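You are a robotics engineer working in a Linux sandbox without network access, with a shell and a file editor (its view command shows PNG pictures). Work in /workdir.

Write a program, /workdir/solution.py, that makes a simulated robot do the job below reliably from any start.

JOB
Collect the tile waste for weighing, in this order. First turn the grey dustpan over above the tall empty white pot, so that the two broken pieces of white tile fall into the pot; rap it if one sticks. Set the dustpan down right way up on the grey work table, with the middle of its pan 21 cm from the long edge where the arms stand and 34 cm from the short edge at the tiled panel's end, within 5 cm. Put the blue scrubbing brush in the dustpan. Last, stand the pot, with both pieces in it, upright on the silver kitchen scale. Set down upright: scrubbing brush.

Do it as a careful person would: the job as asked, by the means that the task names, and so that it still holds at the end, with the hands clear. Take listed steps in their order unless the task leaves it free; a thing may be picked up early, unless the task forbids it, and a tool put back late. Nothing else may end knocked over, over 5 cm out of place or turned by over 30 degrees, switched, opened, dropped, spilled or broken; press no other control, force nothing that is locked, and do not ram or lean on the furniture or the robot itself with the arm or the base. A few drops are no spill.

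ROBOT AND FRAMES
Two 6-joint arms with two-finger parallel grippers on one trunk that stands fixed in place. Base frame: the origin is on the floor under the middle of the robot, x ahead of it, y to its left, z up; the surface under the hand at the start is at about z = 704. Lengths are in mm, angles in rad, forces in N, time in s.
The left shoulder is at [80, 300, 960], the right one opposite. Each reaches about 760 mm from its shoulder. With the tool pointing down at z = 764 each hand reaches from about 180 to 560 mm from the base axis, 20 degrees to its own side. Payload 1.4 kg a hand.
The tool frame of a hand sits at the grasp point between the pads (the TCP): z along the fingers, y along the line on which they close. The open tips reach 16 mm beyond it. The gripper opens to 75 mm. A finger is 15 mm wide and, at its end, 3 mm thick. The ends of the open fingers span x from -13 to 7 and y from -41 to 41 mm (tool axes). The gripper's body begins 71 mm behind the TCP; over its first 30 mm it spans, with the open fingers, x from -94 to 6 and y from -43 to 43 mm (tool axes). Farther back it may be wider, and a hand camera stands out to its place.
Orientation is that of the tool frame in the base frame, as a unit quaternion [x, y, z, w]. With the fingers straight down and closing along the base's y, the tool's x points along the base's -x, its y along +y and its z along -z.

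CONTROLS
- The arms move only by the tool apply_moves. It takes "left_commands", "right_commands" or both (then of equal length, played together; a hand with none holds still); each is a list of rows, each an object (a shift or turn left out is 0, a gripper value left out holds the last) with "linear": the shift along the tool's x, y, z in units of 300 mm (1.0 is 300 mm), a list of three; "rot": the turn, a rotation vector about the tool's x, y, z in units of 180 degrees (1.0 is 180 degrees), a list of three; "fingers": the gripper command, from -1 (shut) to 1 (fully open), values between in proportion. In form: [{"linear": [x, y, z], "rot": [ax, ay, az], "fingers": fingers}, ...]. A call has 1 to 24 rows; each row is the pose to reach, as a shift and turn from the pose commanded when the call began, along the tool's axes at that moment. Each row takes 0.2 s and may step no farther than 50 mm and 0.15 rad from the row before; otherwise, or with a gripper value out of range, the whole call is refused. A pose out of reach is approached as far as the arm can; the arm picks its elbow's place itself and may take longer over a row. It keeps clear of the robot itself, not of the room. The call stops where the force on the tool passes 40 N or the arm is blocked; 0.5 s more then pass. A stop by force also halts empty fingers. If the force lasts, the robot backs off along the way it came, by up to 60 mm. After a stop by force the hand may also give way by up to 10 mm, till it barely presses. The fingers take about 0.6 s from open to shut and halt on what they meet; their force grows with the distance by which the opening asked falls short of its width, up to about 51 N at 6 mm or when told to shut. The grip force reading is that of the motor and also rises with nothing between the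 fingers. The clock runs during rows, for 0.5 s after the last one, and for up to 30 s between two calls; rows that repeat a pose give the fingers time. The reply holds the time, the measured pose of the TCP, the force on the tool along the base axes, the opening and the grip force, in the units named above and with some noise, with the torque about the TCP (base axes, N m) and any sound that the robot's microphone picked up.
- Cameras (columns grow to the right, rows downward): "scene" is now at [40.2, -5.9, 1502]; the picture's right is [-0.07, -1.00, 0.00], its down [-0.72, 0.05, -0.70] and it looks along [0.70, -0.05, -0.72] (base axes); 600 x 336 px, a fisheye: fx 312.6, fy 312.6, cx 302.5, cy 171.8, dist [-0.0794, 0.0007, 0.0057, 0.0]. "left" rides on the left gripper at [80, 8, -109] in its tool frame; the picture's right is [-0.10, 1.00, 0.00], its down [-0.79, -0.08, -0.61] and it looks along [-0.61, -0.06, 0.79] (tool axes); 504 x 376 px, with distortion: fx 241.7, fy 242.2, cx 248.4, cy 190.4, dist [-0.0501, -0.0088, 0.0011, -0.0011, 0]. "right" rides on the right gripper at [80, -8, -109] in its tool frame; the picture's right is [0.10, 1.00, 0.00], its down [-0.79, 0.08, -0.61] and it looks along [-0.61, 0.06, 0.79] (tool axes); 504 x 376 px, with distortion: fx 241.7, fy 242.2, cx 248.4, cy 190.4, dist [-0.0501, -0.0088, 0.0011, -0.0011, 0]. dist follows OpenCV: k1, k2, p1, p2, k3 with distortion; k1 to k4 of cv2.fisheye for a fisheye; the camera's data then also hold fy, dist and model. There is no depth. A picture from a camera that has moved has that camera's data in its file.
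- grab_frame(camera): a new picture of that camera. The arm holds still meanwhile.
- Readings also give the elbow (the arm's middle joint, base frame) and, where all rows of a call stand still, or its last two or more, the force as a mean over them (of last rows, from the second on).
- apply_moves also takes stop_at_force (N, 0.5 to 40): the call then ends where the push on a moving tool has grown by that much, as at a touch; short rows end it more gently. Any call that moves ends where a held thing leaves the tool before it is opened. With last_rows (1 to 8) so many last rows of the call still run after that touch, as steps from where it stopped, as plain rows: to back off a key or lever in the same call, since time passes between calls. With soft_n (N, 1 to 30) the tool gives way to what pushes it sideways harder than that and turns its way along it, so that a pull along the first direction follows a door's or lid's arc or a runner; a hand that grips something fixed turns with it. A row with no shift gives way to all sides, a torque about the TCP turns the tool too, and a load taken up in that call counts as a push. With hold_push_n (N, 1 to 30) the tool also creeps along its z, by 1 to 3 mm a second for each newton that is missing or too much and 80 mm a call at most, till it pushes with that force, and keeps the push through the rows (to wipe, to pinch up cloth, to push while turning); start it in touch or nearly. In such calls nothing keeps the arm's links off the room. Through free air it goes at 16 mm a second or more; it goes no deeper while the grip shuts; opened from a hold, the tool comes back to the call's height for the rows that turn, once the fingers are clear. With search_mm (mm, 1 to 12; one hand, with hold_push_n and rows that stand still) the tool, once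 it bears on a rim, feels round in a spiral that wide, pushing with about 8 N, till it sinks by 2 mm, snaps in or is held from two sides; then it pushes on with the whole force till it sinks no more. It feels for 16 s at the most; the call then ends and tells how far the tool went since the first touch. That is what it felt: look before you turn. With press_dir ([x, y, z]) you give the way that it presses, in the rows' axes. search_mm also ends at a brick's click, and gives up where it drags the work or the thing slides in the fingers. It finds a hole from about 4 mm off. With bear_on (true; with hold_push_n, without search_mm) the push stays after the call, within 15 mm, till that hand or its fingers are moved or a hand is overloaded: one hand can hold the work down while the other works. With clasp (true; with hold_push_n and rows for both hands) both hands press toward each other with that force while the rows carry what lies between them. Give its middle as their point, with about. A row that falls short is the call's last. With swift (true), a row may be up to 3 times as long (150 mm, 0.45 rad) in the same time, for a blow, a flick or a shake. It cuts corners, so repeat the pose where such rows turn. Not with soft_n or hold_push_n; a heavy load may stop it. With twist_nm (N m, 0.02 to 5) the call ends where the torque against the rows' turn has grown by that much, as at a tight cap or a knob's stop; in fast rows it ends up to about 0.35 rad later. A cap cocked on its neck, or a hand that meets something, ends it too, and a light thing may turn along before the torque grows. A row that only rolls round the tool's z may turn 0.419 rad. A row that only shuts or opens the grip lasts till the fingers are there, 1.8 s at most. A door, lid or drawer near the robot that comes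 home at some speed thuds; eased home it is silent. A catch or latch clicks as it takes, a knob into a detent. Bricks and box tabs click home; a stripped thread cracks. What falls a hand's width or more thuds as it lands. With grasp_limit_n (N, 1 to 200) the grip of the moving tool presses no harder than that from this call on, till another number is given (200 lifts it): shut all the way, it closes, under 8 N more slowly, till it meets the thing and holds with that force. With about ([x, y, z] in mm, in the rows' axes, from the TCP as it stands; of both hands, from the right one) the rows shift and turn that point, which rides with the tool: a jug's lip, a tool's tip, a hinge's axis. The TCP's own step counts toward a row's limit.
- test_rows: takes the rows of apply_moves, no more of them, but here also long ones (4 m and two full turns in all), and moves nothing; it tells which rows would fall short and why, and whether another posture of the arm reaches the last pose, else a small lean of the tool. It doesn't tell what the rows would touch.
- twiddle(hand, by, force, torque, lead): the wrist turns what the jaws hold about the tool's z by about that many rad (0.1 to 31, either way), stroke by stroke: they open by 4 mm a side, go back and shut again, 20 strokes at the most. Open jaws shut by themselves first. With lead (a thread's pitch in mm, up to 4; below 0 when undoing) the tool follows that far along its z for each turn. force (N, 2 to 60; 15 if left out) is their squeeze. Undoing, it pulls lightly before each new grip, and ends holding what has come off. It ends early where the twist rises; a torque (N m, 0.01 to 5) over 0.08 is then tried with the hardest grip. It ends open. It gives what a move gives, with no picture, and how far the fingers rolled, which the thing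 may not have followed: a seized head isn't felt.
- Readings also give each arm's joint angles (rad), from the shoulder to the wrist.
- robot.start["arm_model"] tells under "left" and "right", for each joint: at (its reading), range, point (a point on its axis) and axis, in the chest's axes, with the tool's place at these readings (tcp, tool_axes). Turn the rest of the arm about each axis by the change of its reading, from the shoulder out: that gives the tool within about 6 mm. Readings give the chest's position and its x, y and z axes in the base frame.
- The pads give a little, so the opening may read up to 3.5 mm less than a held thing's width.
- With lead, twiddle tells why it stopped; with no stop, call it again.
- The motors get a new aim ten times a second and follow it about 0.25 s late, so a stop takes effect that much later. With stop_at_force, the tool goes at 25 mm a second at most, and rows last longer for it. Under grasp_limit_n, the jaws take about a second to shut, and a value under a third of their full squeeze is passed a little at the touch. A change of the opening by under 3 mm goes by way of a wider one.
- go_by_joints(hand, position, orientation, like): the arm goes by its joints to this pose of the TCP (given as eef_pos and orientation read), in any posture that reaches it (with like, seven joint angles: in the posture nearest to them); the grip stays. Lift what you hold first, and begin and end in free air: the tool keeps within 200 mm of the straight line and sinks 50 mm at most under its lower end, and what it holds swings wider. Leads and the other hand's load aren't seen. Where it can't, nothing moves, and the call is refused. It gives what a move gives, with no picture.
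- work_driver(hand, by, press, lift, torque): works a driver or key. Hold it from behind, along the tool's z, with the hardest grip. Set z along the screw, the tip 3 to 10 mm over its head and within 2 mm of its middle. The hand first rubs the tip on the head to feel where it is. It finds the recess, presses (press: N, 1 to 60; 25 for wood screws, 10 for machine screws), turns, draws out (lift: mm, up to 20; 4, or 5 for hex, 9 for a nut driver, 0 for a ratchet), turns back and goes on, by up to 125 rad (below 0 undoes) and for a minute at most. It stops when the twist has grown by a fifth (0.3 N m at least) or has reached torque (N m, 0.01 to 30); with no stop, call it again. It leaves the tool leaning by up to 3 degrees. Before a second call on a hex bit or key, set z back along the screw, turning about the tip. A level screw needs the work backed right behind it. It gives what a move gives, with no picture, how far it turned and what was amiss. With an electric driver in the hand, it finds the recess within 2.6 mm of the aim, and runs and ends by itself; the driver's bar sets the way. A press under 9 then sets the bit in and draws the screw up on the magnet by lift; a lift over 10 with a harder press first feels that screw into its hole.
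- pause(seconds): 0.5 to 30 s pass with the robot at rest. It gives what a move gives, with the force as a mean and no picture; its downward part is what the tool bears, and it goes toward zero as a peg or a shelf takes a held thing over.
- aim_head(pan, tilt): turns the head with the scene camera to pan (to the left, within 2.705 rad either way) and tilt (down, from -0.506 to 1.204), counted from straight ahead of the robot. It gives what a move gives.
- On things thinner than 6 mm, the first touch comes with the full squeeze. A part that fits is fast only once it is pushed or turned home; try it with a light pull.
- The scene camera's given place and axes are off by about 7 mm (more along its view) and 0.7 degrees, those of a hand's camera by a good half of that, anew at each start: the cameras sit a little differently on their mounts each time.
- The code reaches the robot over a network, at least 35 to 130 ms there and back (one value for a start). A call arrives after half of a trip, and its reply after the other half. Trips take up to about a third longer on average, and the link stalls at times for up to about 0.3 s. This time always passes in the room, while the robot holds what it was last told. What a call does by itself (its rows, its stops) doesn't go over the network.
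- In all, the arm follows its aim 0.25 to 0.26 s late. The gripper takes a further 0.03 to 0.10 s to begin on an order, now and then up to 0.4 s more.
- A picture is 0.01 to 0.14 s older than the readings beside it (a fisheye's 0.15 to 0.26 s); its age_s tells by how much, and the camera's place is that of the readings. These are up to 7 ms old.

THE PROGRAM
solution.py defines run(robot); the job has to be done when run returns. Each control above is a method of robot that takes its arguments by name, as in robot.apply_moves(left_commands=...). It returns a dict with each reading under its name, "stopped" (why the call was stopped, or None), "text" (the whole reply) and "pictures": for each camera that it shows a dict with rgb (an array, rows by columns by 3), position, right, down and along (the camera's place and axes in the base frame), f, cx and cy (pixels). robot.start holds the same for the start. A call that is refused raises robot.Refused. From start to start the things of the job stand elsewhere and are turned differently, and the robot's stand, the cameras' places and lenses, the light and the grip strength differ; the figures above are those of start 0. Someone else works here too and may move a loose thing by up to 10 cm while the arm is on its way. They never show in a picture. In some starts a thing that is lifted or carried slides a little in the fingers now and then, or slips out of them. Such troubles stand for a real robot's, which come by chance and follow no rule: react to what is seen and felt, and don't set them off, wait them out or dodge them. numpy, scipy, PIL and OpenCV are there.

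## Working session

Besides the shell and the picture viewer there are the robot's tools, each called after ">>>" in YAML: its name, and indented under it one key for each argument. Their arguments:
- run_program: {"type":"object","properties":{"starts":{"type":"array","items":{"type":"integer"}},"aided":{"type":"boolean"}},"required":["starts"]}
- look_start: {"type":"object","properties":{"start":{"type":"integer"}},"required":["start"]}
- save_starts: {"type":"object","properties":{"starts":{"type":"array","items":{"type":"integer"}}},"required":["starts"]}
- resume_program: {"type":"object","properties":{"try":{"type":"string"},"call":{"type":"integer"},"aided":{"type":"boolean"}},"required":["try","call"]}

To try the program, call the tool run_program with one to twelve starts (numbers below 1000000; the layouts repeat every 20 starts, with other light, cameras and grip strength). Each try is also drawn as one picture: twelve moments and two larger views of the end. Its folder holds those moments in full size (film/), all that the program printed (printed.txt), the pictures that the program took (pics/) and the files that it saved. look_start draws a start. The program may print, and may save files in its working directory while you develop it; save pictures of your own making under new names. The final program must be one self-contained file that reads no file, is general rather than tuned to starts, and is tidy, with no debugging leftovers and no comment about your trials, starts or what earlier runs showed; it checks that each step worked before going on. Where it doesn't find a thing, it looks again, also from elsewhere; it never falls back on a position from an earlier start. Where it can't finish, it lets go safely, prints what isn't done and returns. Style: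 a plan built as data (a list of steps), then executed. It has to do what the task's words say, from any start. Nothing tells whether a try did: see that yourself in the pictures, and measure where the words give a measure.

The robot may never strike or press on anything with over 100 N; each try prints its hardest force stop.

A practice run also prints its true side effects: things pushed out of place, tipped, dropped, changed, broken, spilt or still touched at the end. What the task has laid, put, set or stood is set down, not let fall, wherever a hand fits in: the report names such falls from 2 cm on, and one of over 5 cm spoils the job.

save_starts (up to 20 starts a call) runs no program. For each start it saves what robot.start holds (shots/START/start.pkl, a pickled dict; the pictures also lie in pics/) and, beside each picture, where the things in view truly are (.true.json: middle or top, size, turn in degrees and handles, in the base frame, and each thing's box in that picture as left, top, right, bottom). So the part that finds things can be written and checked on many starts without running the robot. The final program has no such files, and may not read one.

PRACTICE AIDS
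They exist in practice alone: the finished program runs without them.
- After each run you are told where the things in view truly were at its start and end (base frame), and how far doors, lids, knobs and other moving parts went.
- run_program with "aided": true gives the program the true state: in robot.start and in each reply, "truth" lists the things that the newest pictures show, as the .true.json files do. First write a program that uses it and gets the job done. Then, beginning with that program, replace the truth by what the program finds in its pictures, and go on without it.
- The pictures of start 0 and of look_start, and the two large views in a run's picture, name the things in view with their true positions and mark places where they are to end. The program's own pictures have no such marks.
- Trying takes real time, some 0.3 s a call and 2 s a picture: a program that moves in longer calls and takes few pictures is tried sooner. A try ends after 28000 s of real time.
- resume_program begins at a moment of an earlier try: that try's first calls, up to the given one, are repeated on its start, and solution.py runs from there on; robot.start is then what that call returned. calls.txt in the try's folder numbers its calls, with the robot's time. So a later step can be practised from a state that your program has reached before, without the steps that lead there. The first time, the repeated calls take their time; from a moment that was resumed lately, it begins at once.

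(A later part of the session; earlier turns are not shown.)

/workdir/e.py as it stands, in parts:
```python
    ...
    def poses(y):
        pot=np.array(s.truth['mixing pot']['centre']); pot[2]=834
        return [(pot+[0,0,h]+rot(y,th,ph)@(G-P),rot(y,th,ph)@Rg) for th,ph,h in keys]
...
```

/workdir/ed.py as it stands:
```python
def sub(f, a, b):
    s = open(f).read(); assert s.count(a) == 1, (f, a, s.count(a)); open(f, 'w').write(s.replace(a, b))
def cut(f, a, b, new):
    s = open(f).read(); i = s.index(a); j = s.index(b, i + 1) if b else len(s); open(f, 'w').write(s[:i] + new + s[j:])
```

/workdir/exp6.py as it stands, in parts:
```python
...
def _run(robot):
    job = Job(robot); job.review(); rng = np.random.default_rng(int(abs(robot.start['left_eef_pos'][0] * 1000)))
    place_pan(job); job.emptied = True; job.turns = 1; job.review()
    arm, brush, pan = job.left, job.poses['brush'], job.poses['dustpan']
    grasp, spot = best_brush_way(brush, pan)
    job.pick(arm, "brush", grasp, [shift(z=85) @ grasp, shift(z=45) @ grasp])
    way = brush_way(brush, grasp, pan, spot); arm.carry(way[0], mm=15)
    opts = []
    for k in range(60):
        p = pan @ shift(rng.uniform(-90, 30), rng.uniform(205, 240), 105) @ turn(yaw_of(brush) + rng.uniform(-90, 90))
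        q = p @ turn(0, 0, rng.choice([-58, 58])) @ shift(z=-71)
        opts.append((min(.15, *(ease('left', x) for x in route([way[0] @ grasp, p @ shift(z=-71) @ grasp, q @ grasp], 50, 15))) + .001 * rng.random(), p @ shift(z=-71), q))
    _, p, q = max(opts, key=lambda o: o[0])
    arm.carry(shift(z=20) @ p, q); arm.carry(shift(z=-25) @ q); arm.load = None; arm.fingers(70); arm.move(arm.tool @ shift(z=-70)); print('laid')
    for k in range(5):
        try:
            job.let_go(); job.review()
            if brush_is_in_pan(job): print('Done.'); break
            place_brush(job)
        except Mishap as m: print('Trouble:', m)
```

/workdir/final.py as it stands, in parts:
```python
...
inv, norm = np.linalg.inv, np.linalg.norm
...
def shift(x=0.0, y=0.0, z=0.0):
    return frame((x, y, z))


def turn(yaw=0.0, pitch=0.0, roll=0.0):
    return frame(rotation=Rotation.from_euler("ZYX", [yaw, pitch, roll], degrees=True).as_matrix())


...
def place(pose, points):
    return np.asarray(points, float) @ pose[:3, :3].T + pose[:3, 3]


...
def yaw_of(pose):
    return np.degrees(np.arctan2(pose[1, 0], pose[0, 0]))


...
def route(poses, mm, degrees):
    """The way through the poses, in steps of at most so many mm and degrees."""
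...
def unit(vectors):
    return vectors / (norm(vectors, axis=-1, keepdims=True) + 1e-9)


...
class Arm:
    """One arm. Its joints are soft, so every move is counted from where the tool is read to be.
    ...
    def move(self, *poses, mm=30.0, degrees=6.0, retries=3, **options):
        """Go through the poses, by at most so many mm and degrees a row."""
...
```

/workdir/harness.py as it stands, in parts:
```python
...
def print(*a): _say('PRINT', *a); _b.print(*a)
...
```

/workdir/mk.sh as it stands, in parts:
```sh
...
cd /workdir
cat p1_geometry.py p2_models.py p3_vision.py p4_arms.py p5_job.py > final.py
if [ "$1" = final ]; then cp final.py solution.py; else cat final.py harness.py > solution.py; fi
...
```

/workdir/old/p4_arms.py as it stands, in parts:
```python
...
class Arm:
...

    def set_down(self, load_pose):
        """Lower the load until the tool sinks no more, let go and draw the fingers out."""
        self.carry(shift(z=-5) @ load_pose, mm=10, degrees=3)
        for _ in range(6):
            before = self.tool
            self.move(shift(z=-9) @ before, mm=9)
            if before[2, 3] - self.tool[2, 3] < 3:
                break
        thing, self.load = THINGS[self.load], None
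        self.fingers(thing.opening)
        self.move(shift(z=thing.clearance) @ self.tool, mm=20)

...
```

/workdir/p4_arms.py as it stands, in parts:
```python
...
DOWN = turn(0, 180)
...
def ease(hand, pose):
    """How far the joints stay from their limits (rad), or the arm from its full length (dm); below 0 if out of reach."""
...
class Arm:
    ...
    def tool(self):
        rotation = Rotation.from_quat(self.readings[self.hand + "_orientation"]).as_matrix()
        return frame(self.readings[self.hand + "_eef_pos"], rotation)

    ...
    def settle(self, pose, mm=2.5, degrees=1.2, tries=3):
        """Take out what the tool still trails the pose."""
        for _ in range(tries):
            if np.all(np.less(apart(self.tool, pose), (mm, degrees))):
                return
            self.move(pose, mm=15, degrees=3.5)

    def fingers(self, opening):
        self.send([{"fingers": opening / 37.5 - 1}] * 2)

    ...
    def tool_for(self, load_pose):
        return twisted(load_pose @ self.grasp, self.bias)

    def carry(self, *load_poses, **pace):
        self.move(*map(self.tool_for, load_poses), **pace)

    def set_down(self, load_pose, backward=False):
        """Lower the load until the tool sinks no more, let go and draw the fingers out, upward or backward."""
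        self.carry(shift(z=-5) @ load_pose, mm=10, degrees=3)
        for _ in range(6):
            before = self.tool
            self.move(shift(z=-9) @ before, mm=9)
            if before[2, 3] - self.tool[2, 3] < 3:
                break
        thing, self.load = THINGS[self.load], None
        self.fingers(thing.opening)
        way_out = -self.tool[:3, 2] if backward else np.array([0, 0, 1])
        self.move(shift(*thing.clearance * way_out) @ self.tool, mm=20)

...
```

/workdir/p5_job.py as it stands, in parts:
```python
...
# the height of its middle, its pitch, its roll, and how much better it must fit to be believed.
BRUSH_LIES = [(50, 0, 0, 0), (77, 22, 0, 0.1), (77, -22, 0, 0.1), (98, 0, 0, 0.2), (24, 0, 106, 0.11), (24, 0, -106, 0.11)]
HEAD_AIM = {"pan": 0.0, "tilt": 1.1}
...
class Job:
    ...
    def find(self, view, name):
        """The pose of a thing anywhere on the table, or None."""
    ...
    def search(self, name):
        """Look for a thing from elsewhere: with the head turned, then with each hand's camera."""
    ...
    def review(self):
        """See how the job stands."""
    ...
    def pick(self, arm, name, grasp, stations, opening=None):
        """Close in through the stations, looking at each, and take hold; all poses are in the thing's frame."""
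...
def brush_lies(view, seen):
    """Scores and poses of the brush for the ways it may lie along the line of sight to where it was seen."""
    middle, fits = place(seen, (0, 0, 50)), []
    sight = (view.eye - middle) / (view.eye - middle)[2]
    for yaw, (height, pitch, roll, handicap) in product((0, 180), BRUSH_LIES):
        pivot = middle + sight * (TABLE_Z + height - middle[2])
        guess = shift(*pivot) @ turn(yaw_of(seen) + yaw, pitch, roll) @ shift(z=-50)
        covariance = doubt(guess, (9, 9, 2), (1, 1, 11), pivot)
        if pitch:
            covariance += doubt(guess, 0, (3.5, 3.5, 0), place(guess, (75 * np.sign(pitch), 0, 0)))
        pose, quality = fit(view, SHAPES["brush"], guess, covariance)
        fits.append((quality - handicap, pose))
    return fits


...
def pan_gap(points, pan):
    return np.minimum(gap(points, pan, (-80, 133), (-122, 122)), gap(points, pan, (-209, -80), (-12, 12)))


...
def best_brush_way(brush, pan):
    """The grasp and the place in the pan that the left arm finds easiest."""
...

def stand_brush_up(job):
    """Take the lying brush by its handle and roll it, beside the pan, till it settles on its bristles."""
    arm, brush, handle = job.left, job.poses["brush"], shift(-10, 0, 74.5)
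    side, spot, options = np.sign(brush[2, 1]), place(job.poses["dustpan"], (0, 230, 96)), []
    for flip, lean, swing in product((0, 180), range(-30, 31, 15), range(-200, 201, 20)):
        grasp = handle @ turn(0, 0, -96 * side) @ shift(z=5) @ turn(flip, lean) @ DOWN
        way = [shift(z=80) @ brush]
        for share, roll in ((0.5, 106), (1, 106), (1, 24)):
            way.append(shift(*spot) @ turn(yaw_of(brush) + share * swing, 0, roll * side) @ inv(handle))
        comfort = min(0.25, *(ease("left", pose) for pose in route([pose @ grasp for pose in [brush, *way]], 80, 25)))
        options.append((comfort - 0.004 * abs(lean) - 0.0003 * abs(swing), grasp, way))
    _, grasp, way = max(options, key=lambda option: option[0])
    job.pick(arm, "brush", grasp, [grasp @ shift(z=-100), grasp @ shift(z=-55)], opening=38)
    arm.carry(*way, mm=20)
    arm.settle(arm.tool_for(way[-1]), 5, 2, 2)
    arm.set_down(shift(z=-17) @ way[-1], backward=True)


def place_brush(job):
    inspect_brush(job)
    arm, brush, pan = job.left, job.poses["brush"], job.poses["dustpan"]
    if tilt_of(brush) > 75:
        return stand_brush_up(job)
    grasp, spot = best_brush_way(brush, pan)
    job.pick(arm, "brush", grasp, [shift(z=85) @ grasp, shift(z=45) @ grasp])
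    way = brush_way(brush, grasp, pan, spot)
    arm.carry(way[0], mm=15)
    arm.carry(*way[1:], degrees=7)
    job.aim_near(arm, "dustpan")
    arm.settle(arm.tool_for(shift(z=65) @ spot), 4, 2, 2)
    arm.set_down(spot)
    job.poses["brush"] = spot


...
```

```bash
cd /workdir && for s in 226 235; do sed -n '/PRINT laid/,$p' runs/042_start$s/full.txt | grep -v "find \(dustpan\|pot\|scale\)" | sed 's/ustpan \[.*| brush/brush/; s/| tri.*//; s/place_brush\///' | awk '/fit brush/{n++; if(n>2)next} !/fit brush/{n=0} {print}' | cut -c1-190 | head -38; echo; done;  grep -B8 -A3 'PRINT laid' runs/042_start231/full.txt | cut -c1-200
```

```text
PRINT laid
  88.7 l let_go/park/move 18 [227.3 580.7 981.1] [59.5 -30.6 -0.8] w 70.2 F [-3 -5 -3] lag [1 -0 0 0 -0 -0] ease 0.79 0.79 
  PIC 10 scene review/survey brush [512 439 730] t106 
    find brush (array([544.2, 420.4, 742.2]), 59) [0.7, 0.66, 0.63, 0.59, 0.57]
  PIC 11 scene inspect_brush brush [512 439 730] t106 
    fit brush q 0.57 sh 1.00 [487.2 425.5 704.6] [58.8 -0.3 0 ] moved [0.4 -4.8 0.6] 0.4
    fit brush q 0.60 sh 1.00 [458.5 396.1 735.2] [53.4 22.9 3 ] moved [-1.3 -2.1 0.5] 7.4
  99.9 l inspect_brush/fingers 2 [227.7 581.3 981.6] [59.8 -30.6 -0.8] w 74.9 F [-0 1 0] lag [0 -1 -0 0 -0 -1] ease 0.79 0.79 
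 102.3 l inspect_brush/move 9 [500 447.4 889.8] [14.6 -7.9 0.4] w 74.9 F [-12 -4 -3] lag [3 -5 0 1 -0 -1] ease 0.30 0.31 
  PIC 12 left inspect_brush brush [512 439 730] t106 
    fit brush q 0.44 sh 0.85 [491.6 431.8 708.6] [54.8 0.2 3.5] moved [4.4 6.3 4 ] 5.3
    fit brush q 0.42 sh 0.79 [480.3 416 722.2] [49.3 15.2 -1.7] moved [21.8 19.9 -13 ] 9.2
 108.2 l stand_brush_up/pick/fingers 2 [502.5 447.7 893.6] [14.5 -8.3 0.5] w 38.1 F [-6 -2 -0] lag [0 -5 -4 0 0 -1] ease 0.28 0.31 
 110.6 l stand_brush_up/pick/move 9 [447.2 434.6 860 ] [61.1 -15.8 -10.7] w 38.1 F [-7 -1 -0] lag [0 -4 -4 -0 0 -0] ease 0.94 0.95 
 111.6 l stand_brush_up/pick/move 2 [449.7 434.3 823.7] [61.5 -15.2 -10.8] w 38.1 F [-0 1 2] lag [-2 -5 -7 -0 0 -0] ease 1.06 1.07 
 112.4 l stand_brush_up/pick/settle/move 1 [447.9 434.1 820.1] [61.6 -15.1 -10.8] w 38.1 F [2 1 1] lag [-2 -5 -6 0 0 -0] ease 1.07 1.09 
  PIC 13 left stand_brush_up/pick brush [512 439 730] t106 
    fit brush q 0.57 sh 0.81 [546.3 422.5 753 ] [58.7 -6 -106.5] moved [2.6 3.6 10.9] 5.5
    fit brush q 0.57 sh 0.81 [546.7 423 752.3] [59.1 -6.7 -106 ] moved [3.1 4 10.3] 6.2
 114.5 l stand_brush_up/pick/move 2 [462.2 439.4 786.1] [61.6 -20 -11.2] w 38.1 F [-2 -0 2] lag [-2 -3 -6 1 0 -0] ease 1.16 1.14 
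  PIC 14 left stand_brush_up/pick brush [512 439 730] t106 
    fit brush q 0.53 sh 0.76 [545.9 420.5 752.2] [58.8 -6.7 -106.6] moved [-0.3 -2 -0.7] 0.8
    fit brush q 0.52 sh 0.77 [546.3 420.7 751.5] [59.2 -7.6 -106.1] moved [0 -1.8 -1.5] 1.8
 116.7 l stand_brush_up/pick/move 3 [475.4 449.7 732.6] [61.7 -21.1 -11 ] w 38.1 F [-5 -2 3] lag [2 -1 -4 1 -0 -1] ease 1.20 1.20 
 117.5 l stand_brush_up/pick/settle/move 1 [479.9 451.1 734.3] [62 -21.7 -11.5] w 38.1 F [-4 -2 2] lag [2 -1 -3 1 -0 -1] ease 1.21 1.21 
  PIC 15 left stand_brush_up/pick brush [512 439 730] t106 
    fit brush q 0.47 sh 0.69 [545.1 421 750.1] [59.5 -7.4 -107 ] moved [-0.8 0.5 -2.2] 1.1
    fit brush q 0.49 sh 0.69 [544.8 421.1 750.6] [59.7 -7.5 -107.6] moved [-1.1 0.6 -1.6] 1.4
 119.7 l stand_brush_up/pick/fingers 2 [480.3 451.5 734.5] [62 -21.9 -11.5] w 17.2 F [-2 -1 2] lag [2 -1 -3 1 0 -1] ease 1.21 1.21 
 125.1 l stand_brush_up/carry/move 24 [557.7 416.2 810.3] [-11.1 -14.8 43.4] w 17.1 F [5 -1 -1] lag [-1 -3 -4 2 0 -1] ease 0.78 0.81 
 127.1 l stand_brush_up/carry/move 6 [559.5 414.8 803.9] [-16 -7 77.9] w 17.1 F [2 -1 2] lag [-3 -4 -0 2 0 0] ease 0.25 0.22 
 127.8 l stand_brush_up/settle/move 1 [553.7 414.1 805.1] [-15.4 -6 79.2] w 17.1 F [5 -1 -2] lag [-2 -5 2 2 -0 0] ease 0.22 0.19 
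 128.8 l stand_brush_up/set_down/carry/move 2 [551.5 414.3 792 ] [-14.7 -6.1 79.8] w 17.1 F [-5 0 3] lag [1 -5 -4 1 -1 -1] ease 0.21 0.19 
 129.6 l stand_brush_up/set_down/move 1 [552.2 414.2 791.1] [-14.3 -5.7 80.7] w 17.1 F [-5 0 4] lag [1 -5 -12 -0 -1 -1] ease 0.19 0.19 
 131.0 l stand_brush_up/set_down/fingers 2 [553.5 413.7 789.4] [-14.3 -6.7 81.2] w 65.8 F [-3 1 3] lag [-1 -5 -10 -0 0 -1] ease 0.18 0.19 
 132.2 l stand_brush_up/set_down/move 3 [537.2 360 795.7] [-14.4 -6.7 80.8] w 65.9 F [-5 6 4] lag [-1 -8 -7 0 0 -1] ease 0.13 0.13 
 136.4 l let_go/park/move 18 [231.9 576.5 974.4] [58.9 -29.7 0.3] w 66.1 F [-2 -3 -3] lag [1 -0 -0 0 -0 0] ease 0.79 0.80 
  PIC 16 scene review/survey brush [550 368 746] t0 

PRINT laid
  89.6 l let_go/park/move 17 [225.9 577 983.2] [59.9 -30.8 -0.2] w 69.5 F [-2 -4 -2] lag [1 0 1 -0 0 0] ease 0.78 0.77 
  PIC 10 scene review/survey brush [493 391 730] t106 
    find brush (array([513.8, 432.9, 742.1]), 151) [0.7, 0.61, 0.55, 0.53, 0.53]
  PIC 11 scene inspect_brush brush [493 391 730] t106 
    fit brush q 0.53 sh 1.00 [474.9 387.2 703.8] [148.5 -0.2 -0.5] moved [0.6 9.6 -0.2] 2.6
    fit brush q 0.53 sh 1.00 [461.2 363.8 737.8] [132.2 23.7 -5.4] moved [-13.1 9.1 3.1] 17.5
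 100.5 l inspect_brush/fingers 2 [225.8 577.8 982.7] [60.2 -30.7 -0.2] w 74.8 F [-2 -2 -2] lag [1 -0 1 -0 0 -0] ease 0.78 0.77 
 103.0 l inspect_brush/move 9 [491.3 394.9 892.7] [16.6 -4 -0.5] w 74.8 F [-10 -1 -3] lag [-0 -5 -1 -0 0 -0] ease 0.28 0.29 
  PIC 12 left inspect_brush brush [493 391 730] t106 
    fit brush q 0.39 sh 0.85 [469.3 393.4 696 ] [150 -1.3 -3.4] moved [-5.6 6.2 -7.8] 3.5
    fit brush q 0.56 sh 0.81 [472.4 390 710.6] [149.7 24.1 -4.9] moved [11.2 26.2 -27.1] 17.2
 108.7 l stand_brush_up/pick/fingers 2 [491.5 394.4 892.9] [16.5 -4 -0.6] w 37.6 F [-3 0 -0] lag [-0 -5 -1 0 0 -0] ease 0.28 0.29 
 111.6 l stand_brush_up/pick/move 11 [458.8 359.5 860.9] [-30.9 -14.8 11.2] w 37.6 F [-8 -1 -1] lag [-1 -3 -2 0 1 -1] ease 0.94 0.93 
 112.8 l stand_brush_up/pick/move 3 [461.1 360.6 823.5] [-31 -14.4 11.2] w 37.6 F [2 0 1] lag [-5 -3 -6 0 1 -1] ease 1.06 1.06 
 113.8 l stand_brush_up/pick/settle/move 1 [458.3 360.9 819.6] [-31.3 -14 11.3] w 37.6 F [1 0 3] lag [-5 -3 -6 0 1 -1] ease 1.07 1.07 
  PIC 13 left stand_brush_up/pick brush [493 391 730] t106 
    fit brush q 0.64 sh 0.83 [504.2 432.7 746.7] [153.9 -3.5 -105.4] moved [-10.1 -0.2 5.6] 4.0
 115.3 l stand_brush_up/pick/move 2 [460.7 360.5 781.8] [-29.2 -10.9 9 ] w 37.6 F [-4 1 1] lag [1 -3 -3 0 0 -0] ease 1.08 1.08 
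 116.2 l stand_brush_up/pick/settle/move 1 [469.3 360.3 784.6] [-28.4 -11.5 9.7] w 37.6 F [-5 1 1] lag [-2 -3 -3 0 1 -0] ease 1.07 1.07 
  PIC 14 left stand_brush_up/pick brush [493 391 730] t106 
    fit brush q 0.61 sh 0.75 [504.9 430.8 746.2] [153.6 -3.6 -106.2] moved [0.7 -1.8 -0.6] 0.9
 117.8 l stand_brush_up/pick/move 3 [478.3 361.4 729.9] [-28.8 -10.8 9.7] w 37.6 F [-7 0 3] lag [0 -2 -3 1 -0 -0] ease 1.20 1.21 
 118.6 l stand_brush_up/pick/settle/move 1 [480.5 361.9 730 ] [-29 -10.8 10.4] w 37.6 F [-5 0 1] lag [0 -2 -4 0 -0 -1] ease 1.20 1.22 
  PIC 15 left stand_brush_up/pick brush [493 391 730] t104 
    fit brush q 0.47 sh 0.67 [507.5 429.1 744.2] [153.4 -4 -105.6] moved [2.5 -1.8 -1.9] 0.7
    fit brush q 0.46 sh 0.67 [507.7 429 743.9] [153.2 -4 -105.5] moved [2.7 -1.8 -2.3] 0.8
 120.8 l stand_brush_up/pick/fingers 2 [482.1 362 730 ] [-29 -10.9 10.7] w 17.2 F [-2 1 1] lag [-1 -2 -4 0 -0 -1] ease 1.20 1.22 
 126.3 l stand_brush_up/carry/move 24 [501.5 425.9 803.2] [42.8 -9 -38.8] w 17.2 F [-1 -1 1] lag [-0 -3 -1 -1 -1 -0] ease 0.92 0.90 
 127.9 l stand_brush_up/carry/move 5 [503.7 428.2 799.4] [47.6 -3.4 -67.3] w 17.2 F [0 1 0] lag [-4 -4 1 -1 -0 -1] ease 0.42 0.39 
 128.8 l stand_brush_up/settle/move 1 [499.8 427.4 801.7] [47.5 -2.5 -68.6] w 17.1 F [0 0 0] lag [-3 -3 3 -1 -1 -0] ease 0.39 0.36 
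 130.0 l stand_brush_up/set_down/carry/move 3 [500.8 427.4 783.3] [47.9 -2.6 -69 ] w 17.1 F [1 2 -1] lag [-3 -4 1 -1 -0 -1] ease 0.39 0.37 
 130.9 l stand_brush_up/set_down/move 1 [501.2 427.1 781 ] [47.7 -3.2 -69.8] w 17.1 F [-2 -1 4] lag [-3 -4 -6 -1 1 -0] ease 0.37 0.37 
 132.3 l stand_brush_up/set_down/fingers 2 [501.5 427.4 781.3] [47.8 -3 -69.9] w 66.3 F [-2 -1 3] lag [-4 -4 -6 -1 1 -0] ease 0.37 0.37 
 133.6 l stand_brush_up/set_down/move 3 [454.6 460.1 787.3] [47.9 -0.9 -69.6] w 66.3 F [1 -1 -3] lag [1 1 8 0 -1 -1] ease 0.33 0.32 
 137.6 l let_go/park/move 17 [230 583.3 983.3] [59.5 -31.2 -0.6] w 66.3 F [-2 -4 -3] lag [-1 -2 2 -0 0 0] ease 0.79 0.78 
  PIC 16 scene review/survey brush [477 456 746] t0 
    find brush (array([480.6, 463.1, 702.2]), -145) [0.67, 0.65, 0.61, 0.61, 0.58]

  PIC 9 left pick ustpan [468 248 736] t0 | ng pot [478 -55 769] t0 | brush [388 485 746] t0 | tri [576 207 714] t4 | quad [489 213 711] t0
    fit brush q 0.72 sh 1.00 [380.6 496.2 699.3] [135.4 -2.9 -0.9] moved [-0.4 -1 -0.2] 0.5
  80.1 l pick/fingers 2 [389.6 486.8 770 ] [135.1 -2.7 -0.1] w 24.5 F [-0 1 0] lag [-0 -0 6 1 -1 -0] ease 0.31 0.31 
  82.0 l carry/move 6 [387.3 484.9 843.5] [135.1 -2.8 0.3] w 24.5 F [0 -0 -3] lag [1 0 9 1 -2 -0] ease 0.31 0.31 
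  86.7 l carry/move 19 [517.6 472.4 815.4] [84.8 -3.9 -55.9] w 24.5 F [0 0 2] lag [-3 -5 1 -0 -1 -1] ease 0.97 0.96 
  87.7 l carry/move 2 [511.1 466.8 777.3] [84.1 -2.4 -55.1] w 24.5 F [-3 -2 4] lag [0 -4 3 -0 -2 -1] ease 0.96 0.92 
  89.0 l fingers 2 [511.5 465.3 778.4] [83.9 -2 -55.3] w 70.7 F [-1 -2 2] lag [-0 -3 2 0 -1 -1] ease 0.96 0.92 
  90.2 l move 3 [457 470.9 814 ] [83.9 -2.1 -56.4] w 70.7 F [3 2 -5] lag [-4 -3 5 0 -0 -1] ease 0.78 0.76 
PRINT laid
  94.3 l let_go/park/move 17 [226.9 581.1 987 ] [59.4 -30.6 -0.1] w 70.7 F [-2 -3 -4] lag [-1 -3 -2 -0 0 0] ease 0.76 0.77 
  PIC 10 scene review/survey ustpan [468 248 736] t0 | ng pot [478 -55 769] t0 | brush [484 474 730] t106 | tri [576 207 714] t4 | quad [489 213 711] t0
    find dustpan (array([498.3, 264.6, 705.8]), 1) [0.79, 0.79, 0.48, 0.44, 0.39]
```

```bash
cd /workdir && sed -n '/PRINT laid/,$p' runs/042_start231/full.txt | grep -v "find \(dustpan\|pot\|scale\)" | sed 's/ustpan \[.*| brush/brush/; s/| tri.*//; s/place_brush\///' | awk '/fit brush/{n++; if(n>2)next} !/fit brush/{n=0} {print}' | cut -c1-190 | sed -n '3,40p'; python3 mont.py 2>&1 | tail -1; head -20 mont.py
```

```text
  PIC 10 scene review/survey brush [484 474 730] t106 
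    find brush (array([462.4, 492.5, 704.6]), 80) [0.67, 0.65, 0.62, 0.57, 0.56]
  PIC 11 scene inspect_brush brush [484 474 730] t106 
    fit brush q 0.56 sh 1.00 [463.6 491.3 703.8] [79.6 0.4 0.2] moved [0.8 -1.6 -0.2] 0.8
    fit brush q 0.64 sh 1.00 [445.6 467.2 725.1] [75.2 12.9 2 ] moved [2.5 11.1 -9.5] 10.9
 105.5 l inspect_brush/fingers 2 [226.9 581.1 987.3] [59.8 -30.6 -0.2] w 75.0 F [-1 -2 -2] lag [-1 -3 -2 0 0 -0] ease 0.76 0.77 
 108.1 l inspect_brush/move 9 [463.3 489.4 891.7] [25.5 -4.1 0 ] w 75.0 F [-12 -6 -2] lag [-2 -1 -5 -0 0 -0] ease 0.27 0.29 
  PIC 12 left inspect_brush brush [484 474 730] t106 
    fit brush q 0.48 sh 1.00 [469.2 478 706 ] [80.7 2.2 1.6] moved [5.6 -13.3 2.2] 2.6
    fit brush q 0.45 sh 1.00 [468.2 475.1 716.4] [78.1 10.8 -2.3] moved [22.6 8 -8.7] 6.1
 114.2 l stand_brush_up/pick/fingers 2 [464 489.7 893.8] [25.6 -4.2 -0 ] w 37.5 F [-6 -3 -2] lag [-3 -2 -7 -0 0 -0] ease 0.26 0.29 
 117.2 l stand_brush_up/pick/move 12 [425.1 465.5 855.2] [85.7 -15.3 -11.1] w 37.5 F [-6 -3 0] lag [-4 -1 -2 -0 0 0] ease 0.95 0.96 
 118.3 l stand_brush_up/pick/move 2 [425.3 468.1 822.2] [86.8 -15.3 -11.3] w 37.5 F [3 1 2] lag [-5 -3 -3 0 0 -0] ease 1.06 1.06 
  PIC 13 left stand_brush_up/pick brush [484 474 730] t106 
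    fit brush q 0.54 sh 0.85 [521.9 485.1 747.5] [85.3 -6.1 -107 ] moved [3.5 -7.3 4.8] 5.8
    fit brush q 0.54 sh 0.85 [521.9 485.5 747.1] [86.1 -7.4 -106.6] moved [3.5 -6.9 4.4] 7.3
 120.9 l stand_brush_up/pick/move 3 [439 465.8 781.8] [88.6 -20.7 -11.7] w 37.5 F [2 2 1] lag [-7 -4 -5 0 1 -0] ease 1.00 1.00 
 121.7 l stand_brush_up/pick/settle/move 1 [436.3 463.4 778.9] [88.5 -20.5 -11.5] w 37.5 F [-2 0 2] lag [-5 -4 -4 0 0 -0] ease 1.00 1.00 
  PIC 14 left stand_brush_up/pick brush [484 474 730] t106 
    fit brush q 0.50 sh 0.77 [523 481.1 746.2] [86.3 -7.7 -106.9] moved [1.1 -3.9 -1.3] 1.9
    fit brush q 0.50 sh 0.77 [523 481.3 745.9] [86.7 -8.3 -106.9] moved [1.2 -3.7 -1.6] 2.6
 124.1 l stand_brush_up/pick/move 3 [448.3 475.8 728.2] [89 -22.1 -11.6] w 37.5 F [-4 -2 1] lag [-4 -1 -4 1 0 -0] ease 1.00 1.01 
 125.0 l stand_brush_up/pick/settle/move 1 [452.6 479.1 728.4] [89.3 -22.4 -11.7] w 37.5 F [-3 -1 1] lag [-6 -2 -4 1 0 -0] ease 1.00 1.00 
  PIC 15 left stand_brush_up/pick brush [484 474 730] t106 
    fit brush q 0.46 sh 0.67 [521.1 480.1 744.9] [86.7 -7.6 -107.2] moved [-1.9 -1 -1.3] 0.4
    fit brush q 0.46 sh 0.67 [521.1 480.4 744.9] [86.9 -7.9 -107.3] moved [-1.9 -0.7 -1.2] 0.7
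 127.2 l stand_brush_up/pick/fingers 2 [452.1 480.1 728.5] [89.4 -22.9 -11.6] w 17.0 F [-1 -0 2] lag [-5 -3 -4 0 0 -0] ease 1.00 1.00 
 132.7 l stand_brush_up/carry/move 24 [496.7 476 796.6] [-1.9 -13.3 32.3] w 17.0 F [2 1 -2] lag [-0 -3 5 1 -1 -0] ease 1.04 1.02 
 134.9 l stand_brush_up/carry/move 8 [502.5 476.6 796.1] [-9.4 -4.3 78.7] w 17.0 F [2 -1 1] lag [-6 -6 1 1 0 1] ease 0.24 0.21 
 135.8 l stand_brush_up/settle/move 1 [500.2 473.8 800.1] [-8.7 -3.8 80 ] w 17.0 F [-2 1 -0] lag [-5 -6 2 1 -0 0] ease 0.21 0.18 
 137.1 l stand_brush_up/set_down/carry/move 3 [502.3 475.1 791.4] [-7.6 -5.6 81.7] w 17.0 F [1 -0 1] lag [-6 -6 -10 -0 2 -1] ease 0.18 0.18 
 137.9 l stand_brush_up/set_down/move 1 [502.5 473.8 790 ] [-6.9 -5.7 82.5] w 17.0 F [-4 0 7] lag [-6 -5 -18 -1 2 -2] ease 0.16 0.18 
 139.8 l stand_brush_up/set_down/fingers 2 [502.1 474.1 793.2] [-6.4 -6 82.9] w 65.7 F [-0 -0 1] lag [-6 -5 -21 -1 2 -2] ease 0.15 0.18 
 141.1 l stand_brush_up/set_down/move 3 [490.5 418.2 793.4] [-7.3 -4.5 82.7] w 65.3 F [-4 4 4] lag [-4 -8 -12 -1 1 -1] ease 0.09 0.12 
 145.6 l let_go/park/move 19 [234.1 580.4 966.2] [58.6 -28.3 -0.4] w 65.6 F [-3 -5 -3] lag [-2 2 0 0 0 0] ease 0.80 0.80 heard: thud, thud, thud
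  PIC 16 scene review/survey brush [37 705 26] t106 
    find brush None [0.02, 0.01, 0.01, 0.01, 0.01]
  PIC 17 scene review/survey/search brush [37 705 26] t106 
IndexError: list index out of range
import sys,pickle,cv2,numpy as np
def mont(run,idx,cols=3,scale=1.0,out='pics/a.png'):
    L=pickle.load(open(f'{run}/log.pkl','rb')); ims=[]
    for i in idx:
        e=L[i]; im=e['pic']['rgb'][:,:,::-1]
        if e['cam']!='scene': im=im[::-1,::-1]
        else: im=cv2.resize(im[30:300,120:482],(504,376),interpolation=cv2.INTER_CUBIC)
        im=cv2.resize(np.ascontiguousarray(im),None,fx=scale,fy=scale,interpolation=cv2.INTER_CUBIC); cv2.putText(im,str(i),(5,20),0,.7,(0,255,255),2); ims.append(im)
    while len(ims)%cols: ims.append(ims[0]*0)
    cv2.imwrite(out,np.vstack([np.hstack(ims[i:i+cols]) for i in range(0,len(ims),cols)]))
if __name__=='__main__':
    mont(sys.argv[1],eval(sys.argv[2]),int(sys.argv[3]) if len(sys.argv)>3 else 3,float(sys.argv[4]) if len(sys.argv)>4 else 1.0)
```

```bash
cd /workdir && grep -n "13[5-9]\.\|14[0-2]\." runs/042_start231/calls.txt | cut -c1-150; cat > exp7.py <<'E'

def _run(robot):
    R = dict(robot.start); arm = Arm(robot, 'left', R)
    def pics():
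        for c in ('left', 'scene'): robot.grab_frame(camera=c)
    pics()
    for k in range(3):
        arm.move(arm.tool @ shift(z=-25), mm=20); pics()
E
(cat final.py harness.py exp7.py) > solution.py
```

```text
67:67 135.8 s apply_moves
68:68 137.1 s apply_moves
69:69 137.9 s apply_moves
70:70 139.8 s apply_moves
71:71 141.1 s apply_moves
```

>>> resume_program:
  try: "042_start231"
  call: 70
  aided: true

```text
start 231: the program ran to its end; ended at 144 s after 11 calls; force stops 0; side effects: dustpan is still touched; picture: runs/043_start231/film.png
truly, at the start (base frame, mm): dustpan middle [492.0, 197.0, 736.0], turned 0.0 degrees; mixing pot middle [478.0, -55.0, 769.0], turned -155.0 degrees; broken tile piece middle [600.0, 154.0, 714.0], turned -90.0 degrees; broken tile piece middle [512.0, 162.0, 711.0], turned -90.0 degrees; work table front strip top [430.0, -20.0, 704.0], turned -90.0 degrees; scrubbing brush middle [388.0, 485.0, 746.0], turned 135.0 degrees; dustpan top [530.0, 197.0, 709.0], turned 0.0 degrees; kitchen scale pan top [448.0, -273.0, 722.0], turned -90.0 degrees; kitchen scale tare button middle [344.0, -328.0, 723.0], slid to -0.0 (shut 0.0, open 2.0); kitchen scale middle [430.0, -273.0, 713.0], turned -90.0 degrees; rubber mallet middle [650.0, -183.0, 733.0], turned -87.0 degrees; tiling sponge middle [680.0, 475.0, 727.0]; notched spreader middle [650.0, -574.0, 739.0], turned -86.0 degrees; lifter lever middle [409.0, -690.0, 766.0], turned to 48.0 degrees (shut 48.0, open 0.0); suction lifter middle [430.0, -690.0, 760.0], turned -90.0 degrees
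truly, at the end (base frame, mm): dustpan middle [464.0, 212.0, 736.0], turned 2.0 degrees; mixing pot middle [478.0, -55.0, 769.0], turned -155.0 degrees; broken tile piece middle [572.0, 174.0, 714.0], turned -88.0 degrees; broken tile piece middle [485.0, 179.0, 711.0], turned -88.0 degrees; work table front strip top [430.0, -20.0, 704.0], turned -90.0 degrees; scrubbing brush middle [504.0, 426.0, 746.0], turned 7.0 degrees; dustpan top [502.0, 214.0, 709.0], turned 2.0 degrees; kitchen scale pan top [448.0, -273.0, 722.0], turned -90.0 degrees; tiling sponge middle [680.0, 475.0, 727.0]; lifter lever middle [409.0, -690.0, 766.0], turned to 48.0 degrees (shut 48.0, open 0.0); suction lifter middle [430.0, -690.0, 760.0], turned -90.0 degrees; grout float middle [430.0, -870.0, 739.0], turned -98.0 degrees; kitchen scale middle [430.0, -273.0, 713.0], turned -90.0 degrees
truly, parts that move: kitchen scale tare button slides from 0 (shut) to 2 (open) mm: -0 at the start, -0 to -0 on the way, -0 at the end; lifter lever turns from 48 (shut) to 0 (open) degrees: 48 at the start, 48 to 48 on the way, 48 at the end
```

```bash
cd /workdir && sed 's/| ng pot.*| brush/brush/; s/| tri.*//' runs/043_start231/full.txt | cut -c1-170; python3 mont.py runs/043_start231 "[0,2,6,1,3,7]" 3
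```

```text
  PIC 0 left pics ustpan [468 248 736] t0 brush [519 464 746] t0 
  PIC 1 scene pics ustpan [468 248 736] t0 brush [519 464 746] t0 
 140.6 l move 2 [497.2 453 791.9] [-6.6 -5.2 83.3] w 65.6 F [1 4 2] lag [0 0 0 0 0 0] ease 0.11 0.11 
  PIC 2 left pics ustpan [468 248 736] t0 brush [511 444 749] t8 
  PIC 3 scene pics ustpan [468 248 736] t0 brush [511 444 749] t8 
 141.9 l move 2 [491.8 429.1 792 ] [-7.2 -4.3 83.1] w 65.3 F [-2 4 3] lag [2 -1 3 0 -1 1] ease 0.09 0.09 
  PIC 4 left pics ustpan [466 238 736] t0 brush [504 426 746] t0 
  PIC 5 scene pics ustpan [466 238 736] t0 brush [504 426 746] t0 
 143.2 l move 2 [488.5 403.4 793 ] [-7.9 -4.4 82.4] w 65.9 F [-6 5 4] lag [2 0 5 1 -1 1] ease 0.10 0.08 
  PIC 6 left pics ustpan [464 212 736] t0 brush [504 426 746] t0 
  PIC 7 scene pics ustpan [464 212 736] t0 brush [504 426 746] t0 
```

View /workdir/pics/a.png

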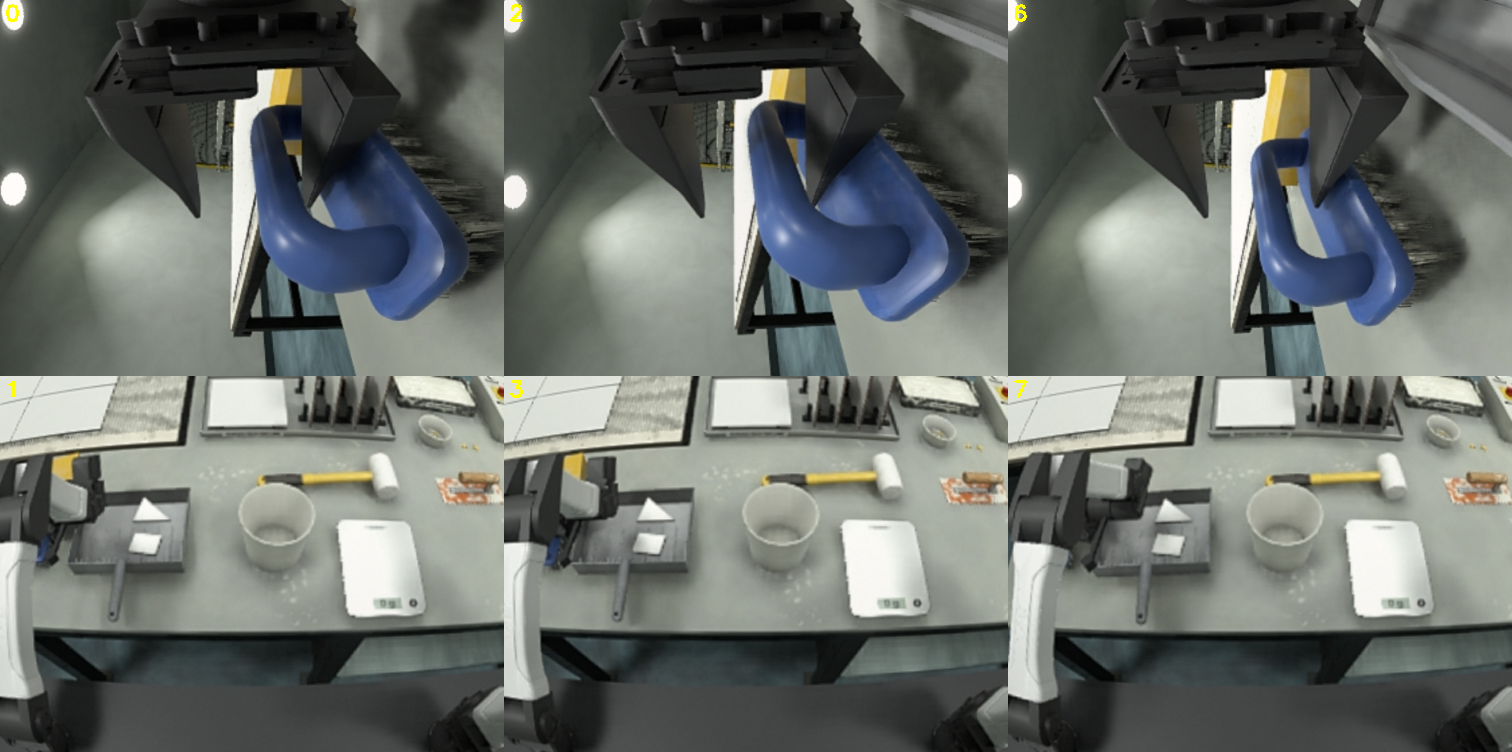

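```bash
cd /workdir && python3 - <<'E'
from ed import *
f='p4_arms.py'
sub(f,'''    def set_down(self, load_pose, backward=False):
        """Lower the load until the tool sinks no more, let go and draw the fingers out, upward or backward."""''','''    def set_down(self, load_pose):
        """Lower the load until the tool sinks no more, let go and draw the fingers out."""''')
sub(f,'''        way_out = -self.tool[:3, 2] if backward else np.array([0, 0, 1])
        self.move(shift(*thing.clearance * way_out) @ self.tool, mm=20)''','''        self.move(shift(z=thing.clearance) @ self.tool, mm=20)''')
f='p5_job.py'
cut(f,'def stand_brush_up(','def place_brush(','''def stand_brush_up(job):
    """Take the lying brush by its handle and roll it, beside the pan, till it settles on its bristles."""
    arm, brush, pan, handle = job.left, job.poses["brush"], job.poses["dustpan"], shift(-10, 0, 74.5)
    side, spot, options = np.sign(brush[2, 1]), place(pan, (0, 235, 0)), []
    for flip, lean, swing in product((0, 180), range(-30, 31, 15), range(-200, 201, 20)):
        grasp = handle @ turn(0, 0, -94 * side) @ shift(z=5) @ turn(flip, lean) @ DOWN
        way = [shift(z=80) @ brush]
        for share, roll, height in ((0.5, 106, 96), (1, 106, 96), (1, 24, 92), (1, 24, 78)):
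            way.append(shift(*spot + (0, 0, height)) @ turn(yaw_of(brush) + share * swing, 0, roll * side) @ inv(handle))
        comfort = min(0.2, *(ease("left", pose) for pose in route([pose @ grasp for pose in [brush, *way]], 80, 25)))
        room = min(60, pan_gap(place(way[-1] @ grasp, (-43, 0, -150)), pan))
        options.append((comfort + 0.001 * room - 0.004 * abs(lean) - 0.0002 * abs(swing), grasp, way))
    _, grasp, way = max(options, key=lambda option: option[0])
    job.pick(arm, "brush", grasp, [grasp @ shift(z=-100), grasp @ shift(z=-55)], opening=38)
    arm.carry(*way[:-1], mm=20)
    arm.settle(arm.tool_for(way[-2]), 4, 2, 2)
    arm.carry(way[-1], mm=8)
    arm.load = None
    arm.fingers(44)
    back = -unit(arm.tool[:3, 2] * (1, 1, 0))
    arm.move(shift(*55 * back) @ arm.tool, shift(*100 * back + (0, 0, 20)) @ arm.tool, mm=15)


''')
sub(f,'(24, 0, 106, 0.11), (24, 0, -106, 0.11)','(24, -5, 106, 0.11), (24, -5, -106, 0.11)')
sub(f,'        if pitch:\n','        if pitch and not roll:\n')
s=open('exp6.py').read()
s=s.replace('''    arm, brush, pan = job.left, job.poses['brush'], job.poses['dustpan']
    grasp, spot = best_brush_way(brush, pan)
    job.pick(arm, "brush", grasp, [shift(z=85) @ grasp, shift(z=45) @ grasp])
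''','''    for k in range(3):
        arm, brush, pan = job.left, job.poses['brush'], job.poses['dustpan']
        grasp, spot = best_brush_way(brush, pan)
        try: job.pick(arm, "brush", grasp, [shift(z=85) @ grasp, shift(z=45) @ grasp]); break
        except Mishap: job.review()
''')
open('exp6.py','w').write(s)
E
./mk.sh; (cat final.py harness.py exp6.py) > solution.py; python3 -c "import solution"
cat > x39.py <<'E'
import glob,sys,re
for r in sorted(sum([glob.glob('runs/'+p+'*') for p in sys.argv[1:]],[])):
    t=open(r+'/full.txt').read(); t=t[t.find('PRINT laid'):]; print(r[5:])
    last=None; fits=[]
    for l in t.split('\n'):
        if l.startswith('PRINT'): print('  ',l[6:])
        m=re.search(r'PIC (\d+) (\w+) (\S+) ustpan (\[.*?\]).*brush (\[.*?\] t\d+)',l)
        if m and m.group(3).endswith('survey'): print('   pic',m.group(1),'pan',m.group(4),'brush',m.group(5))
        if 'stand_brush_up/fingers' in l or 'stand_brush_up/pick/fingers' in l and ' w 3' not in l: print('    ',l[:125].replace('place_brush/stand_brush_up/',''))
E
```

```text
1104 final.py
```

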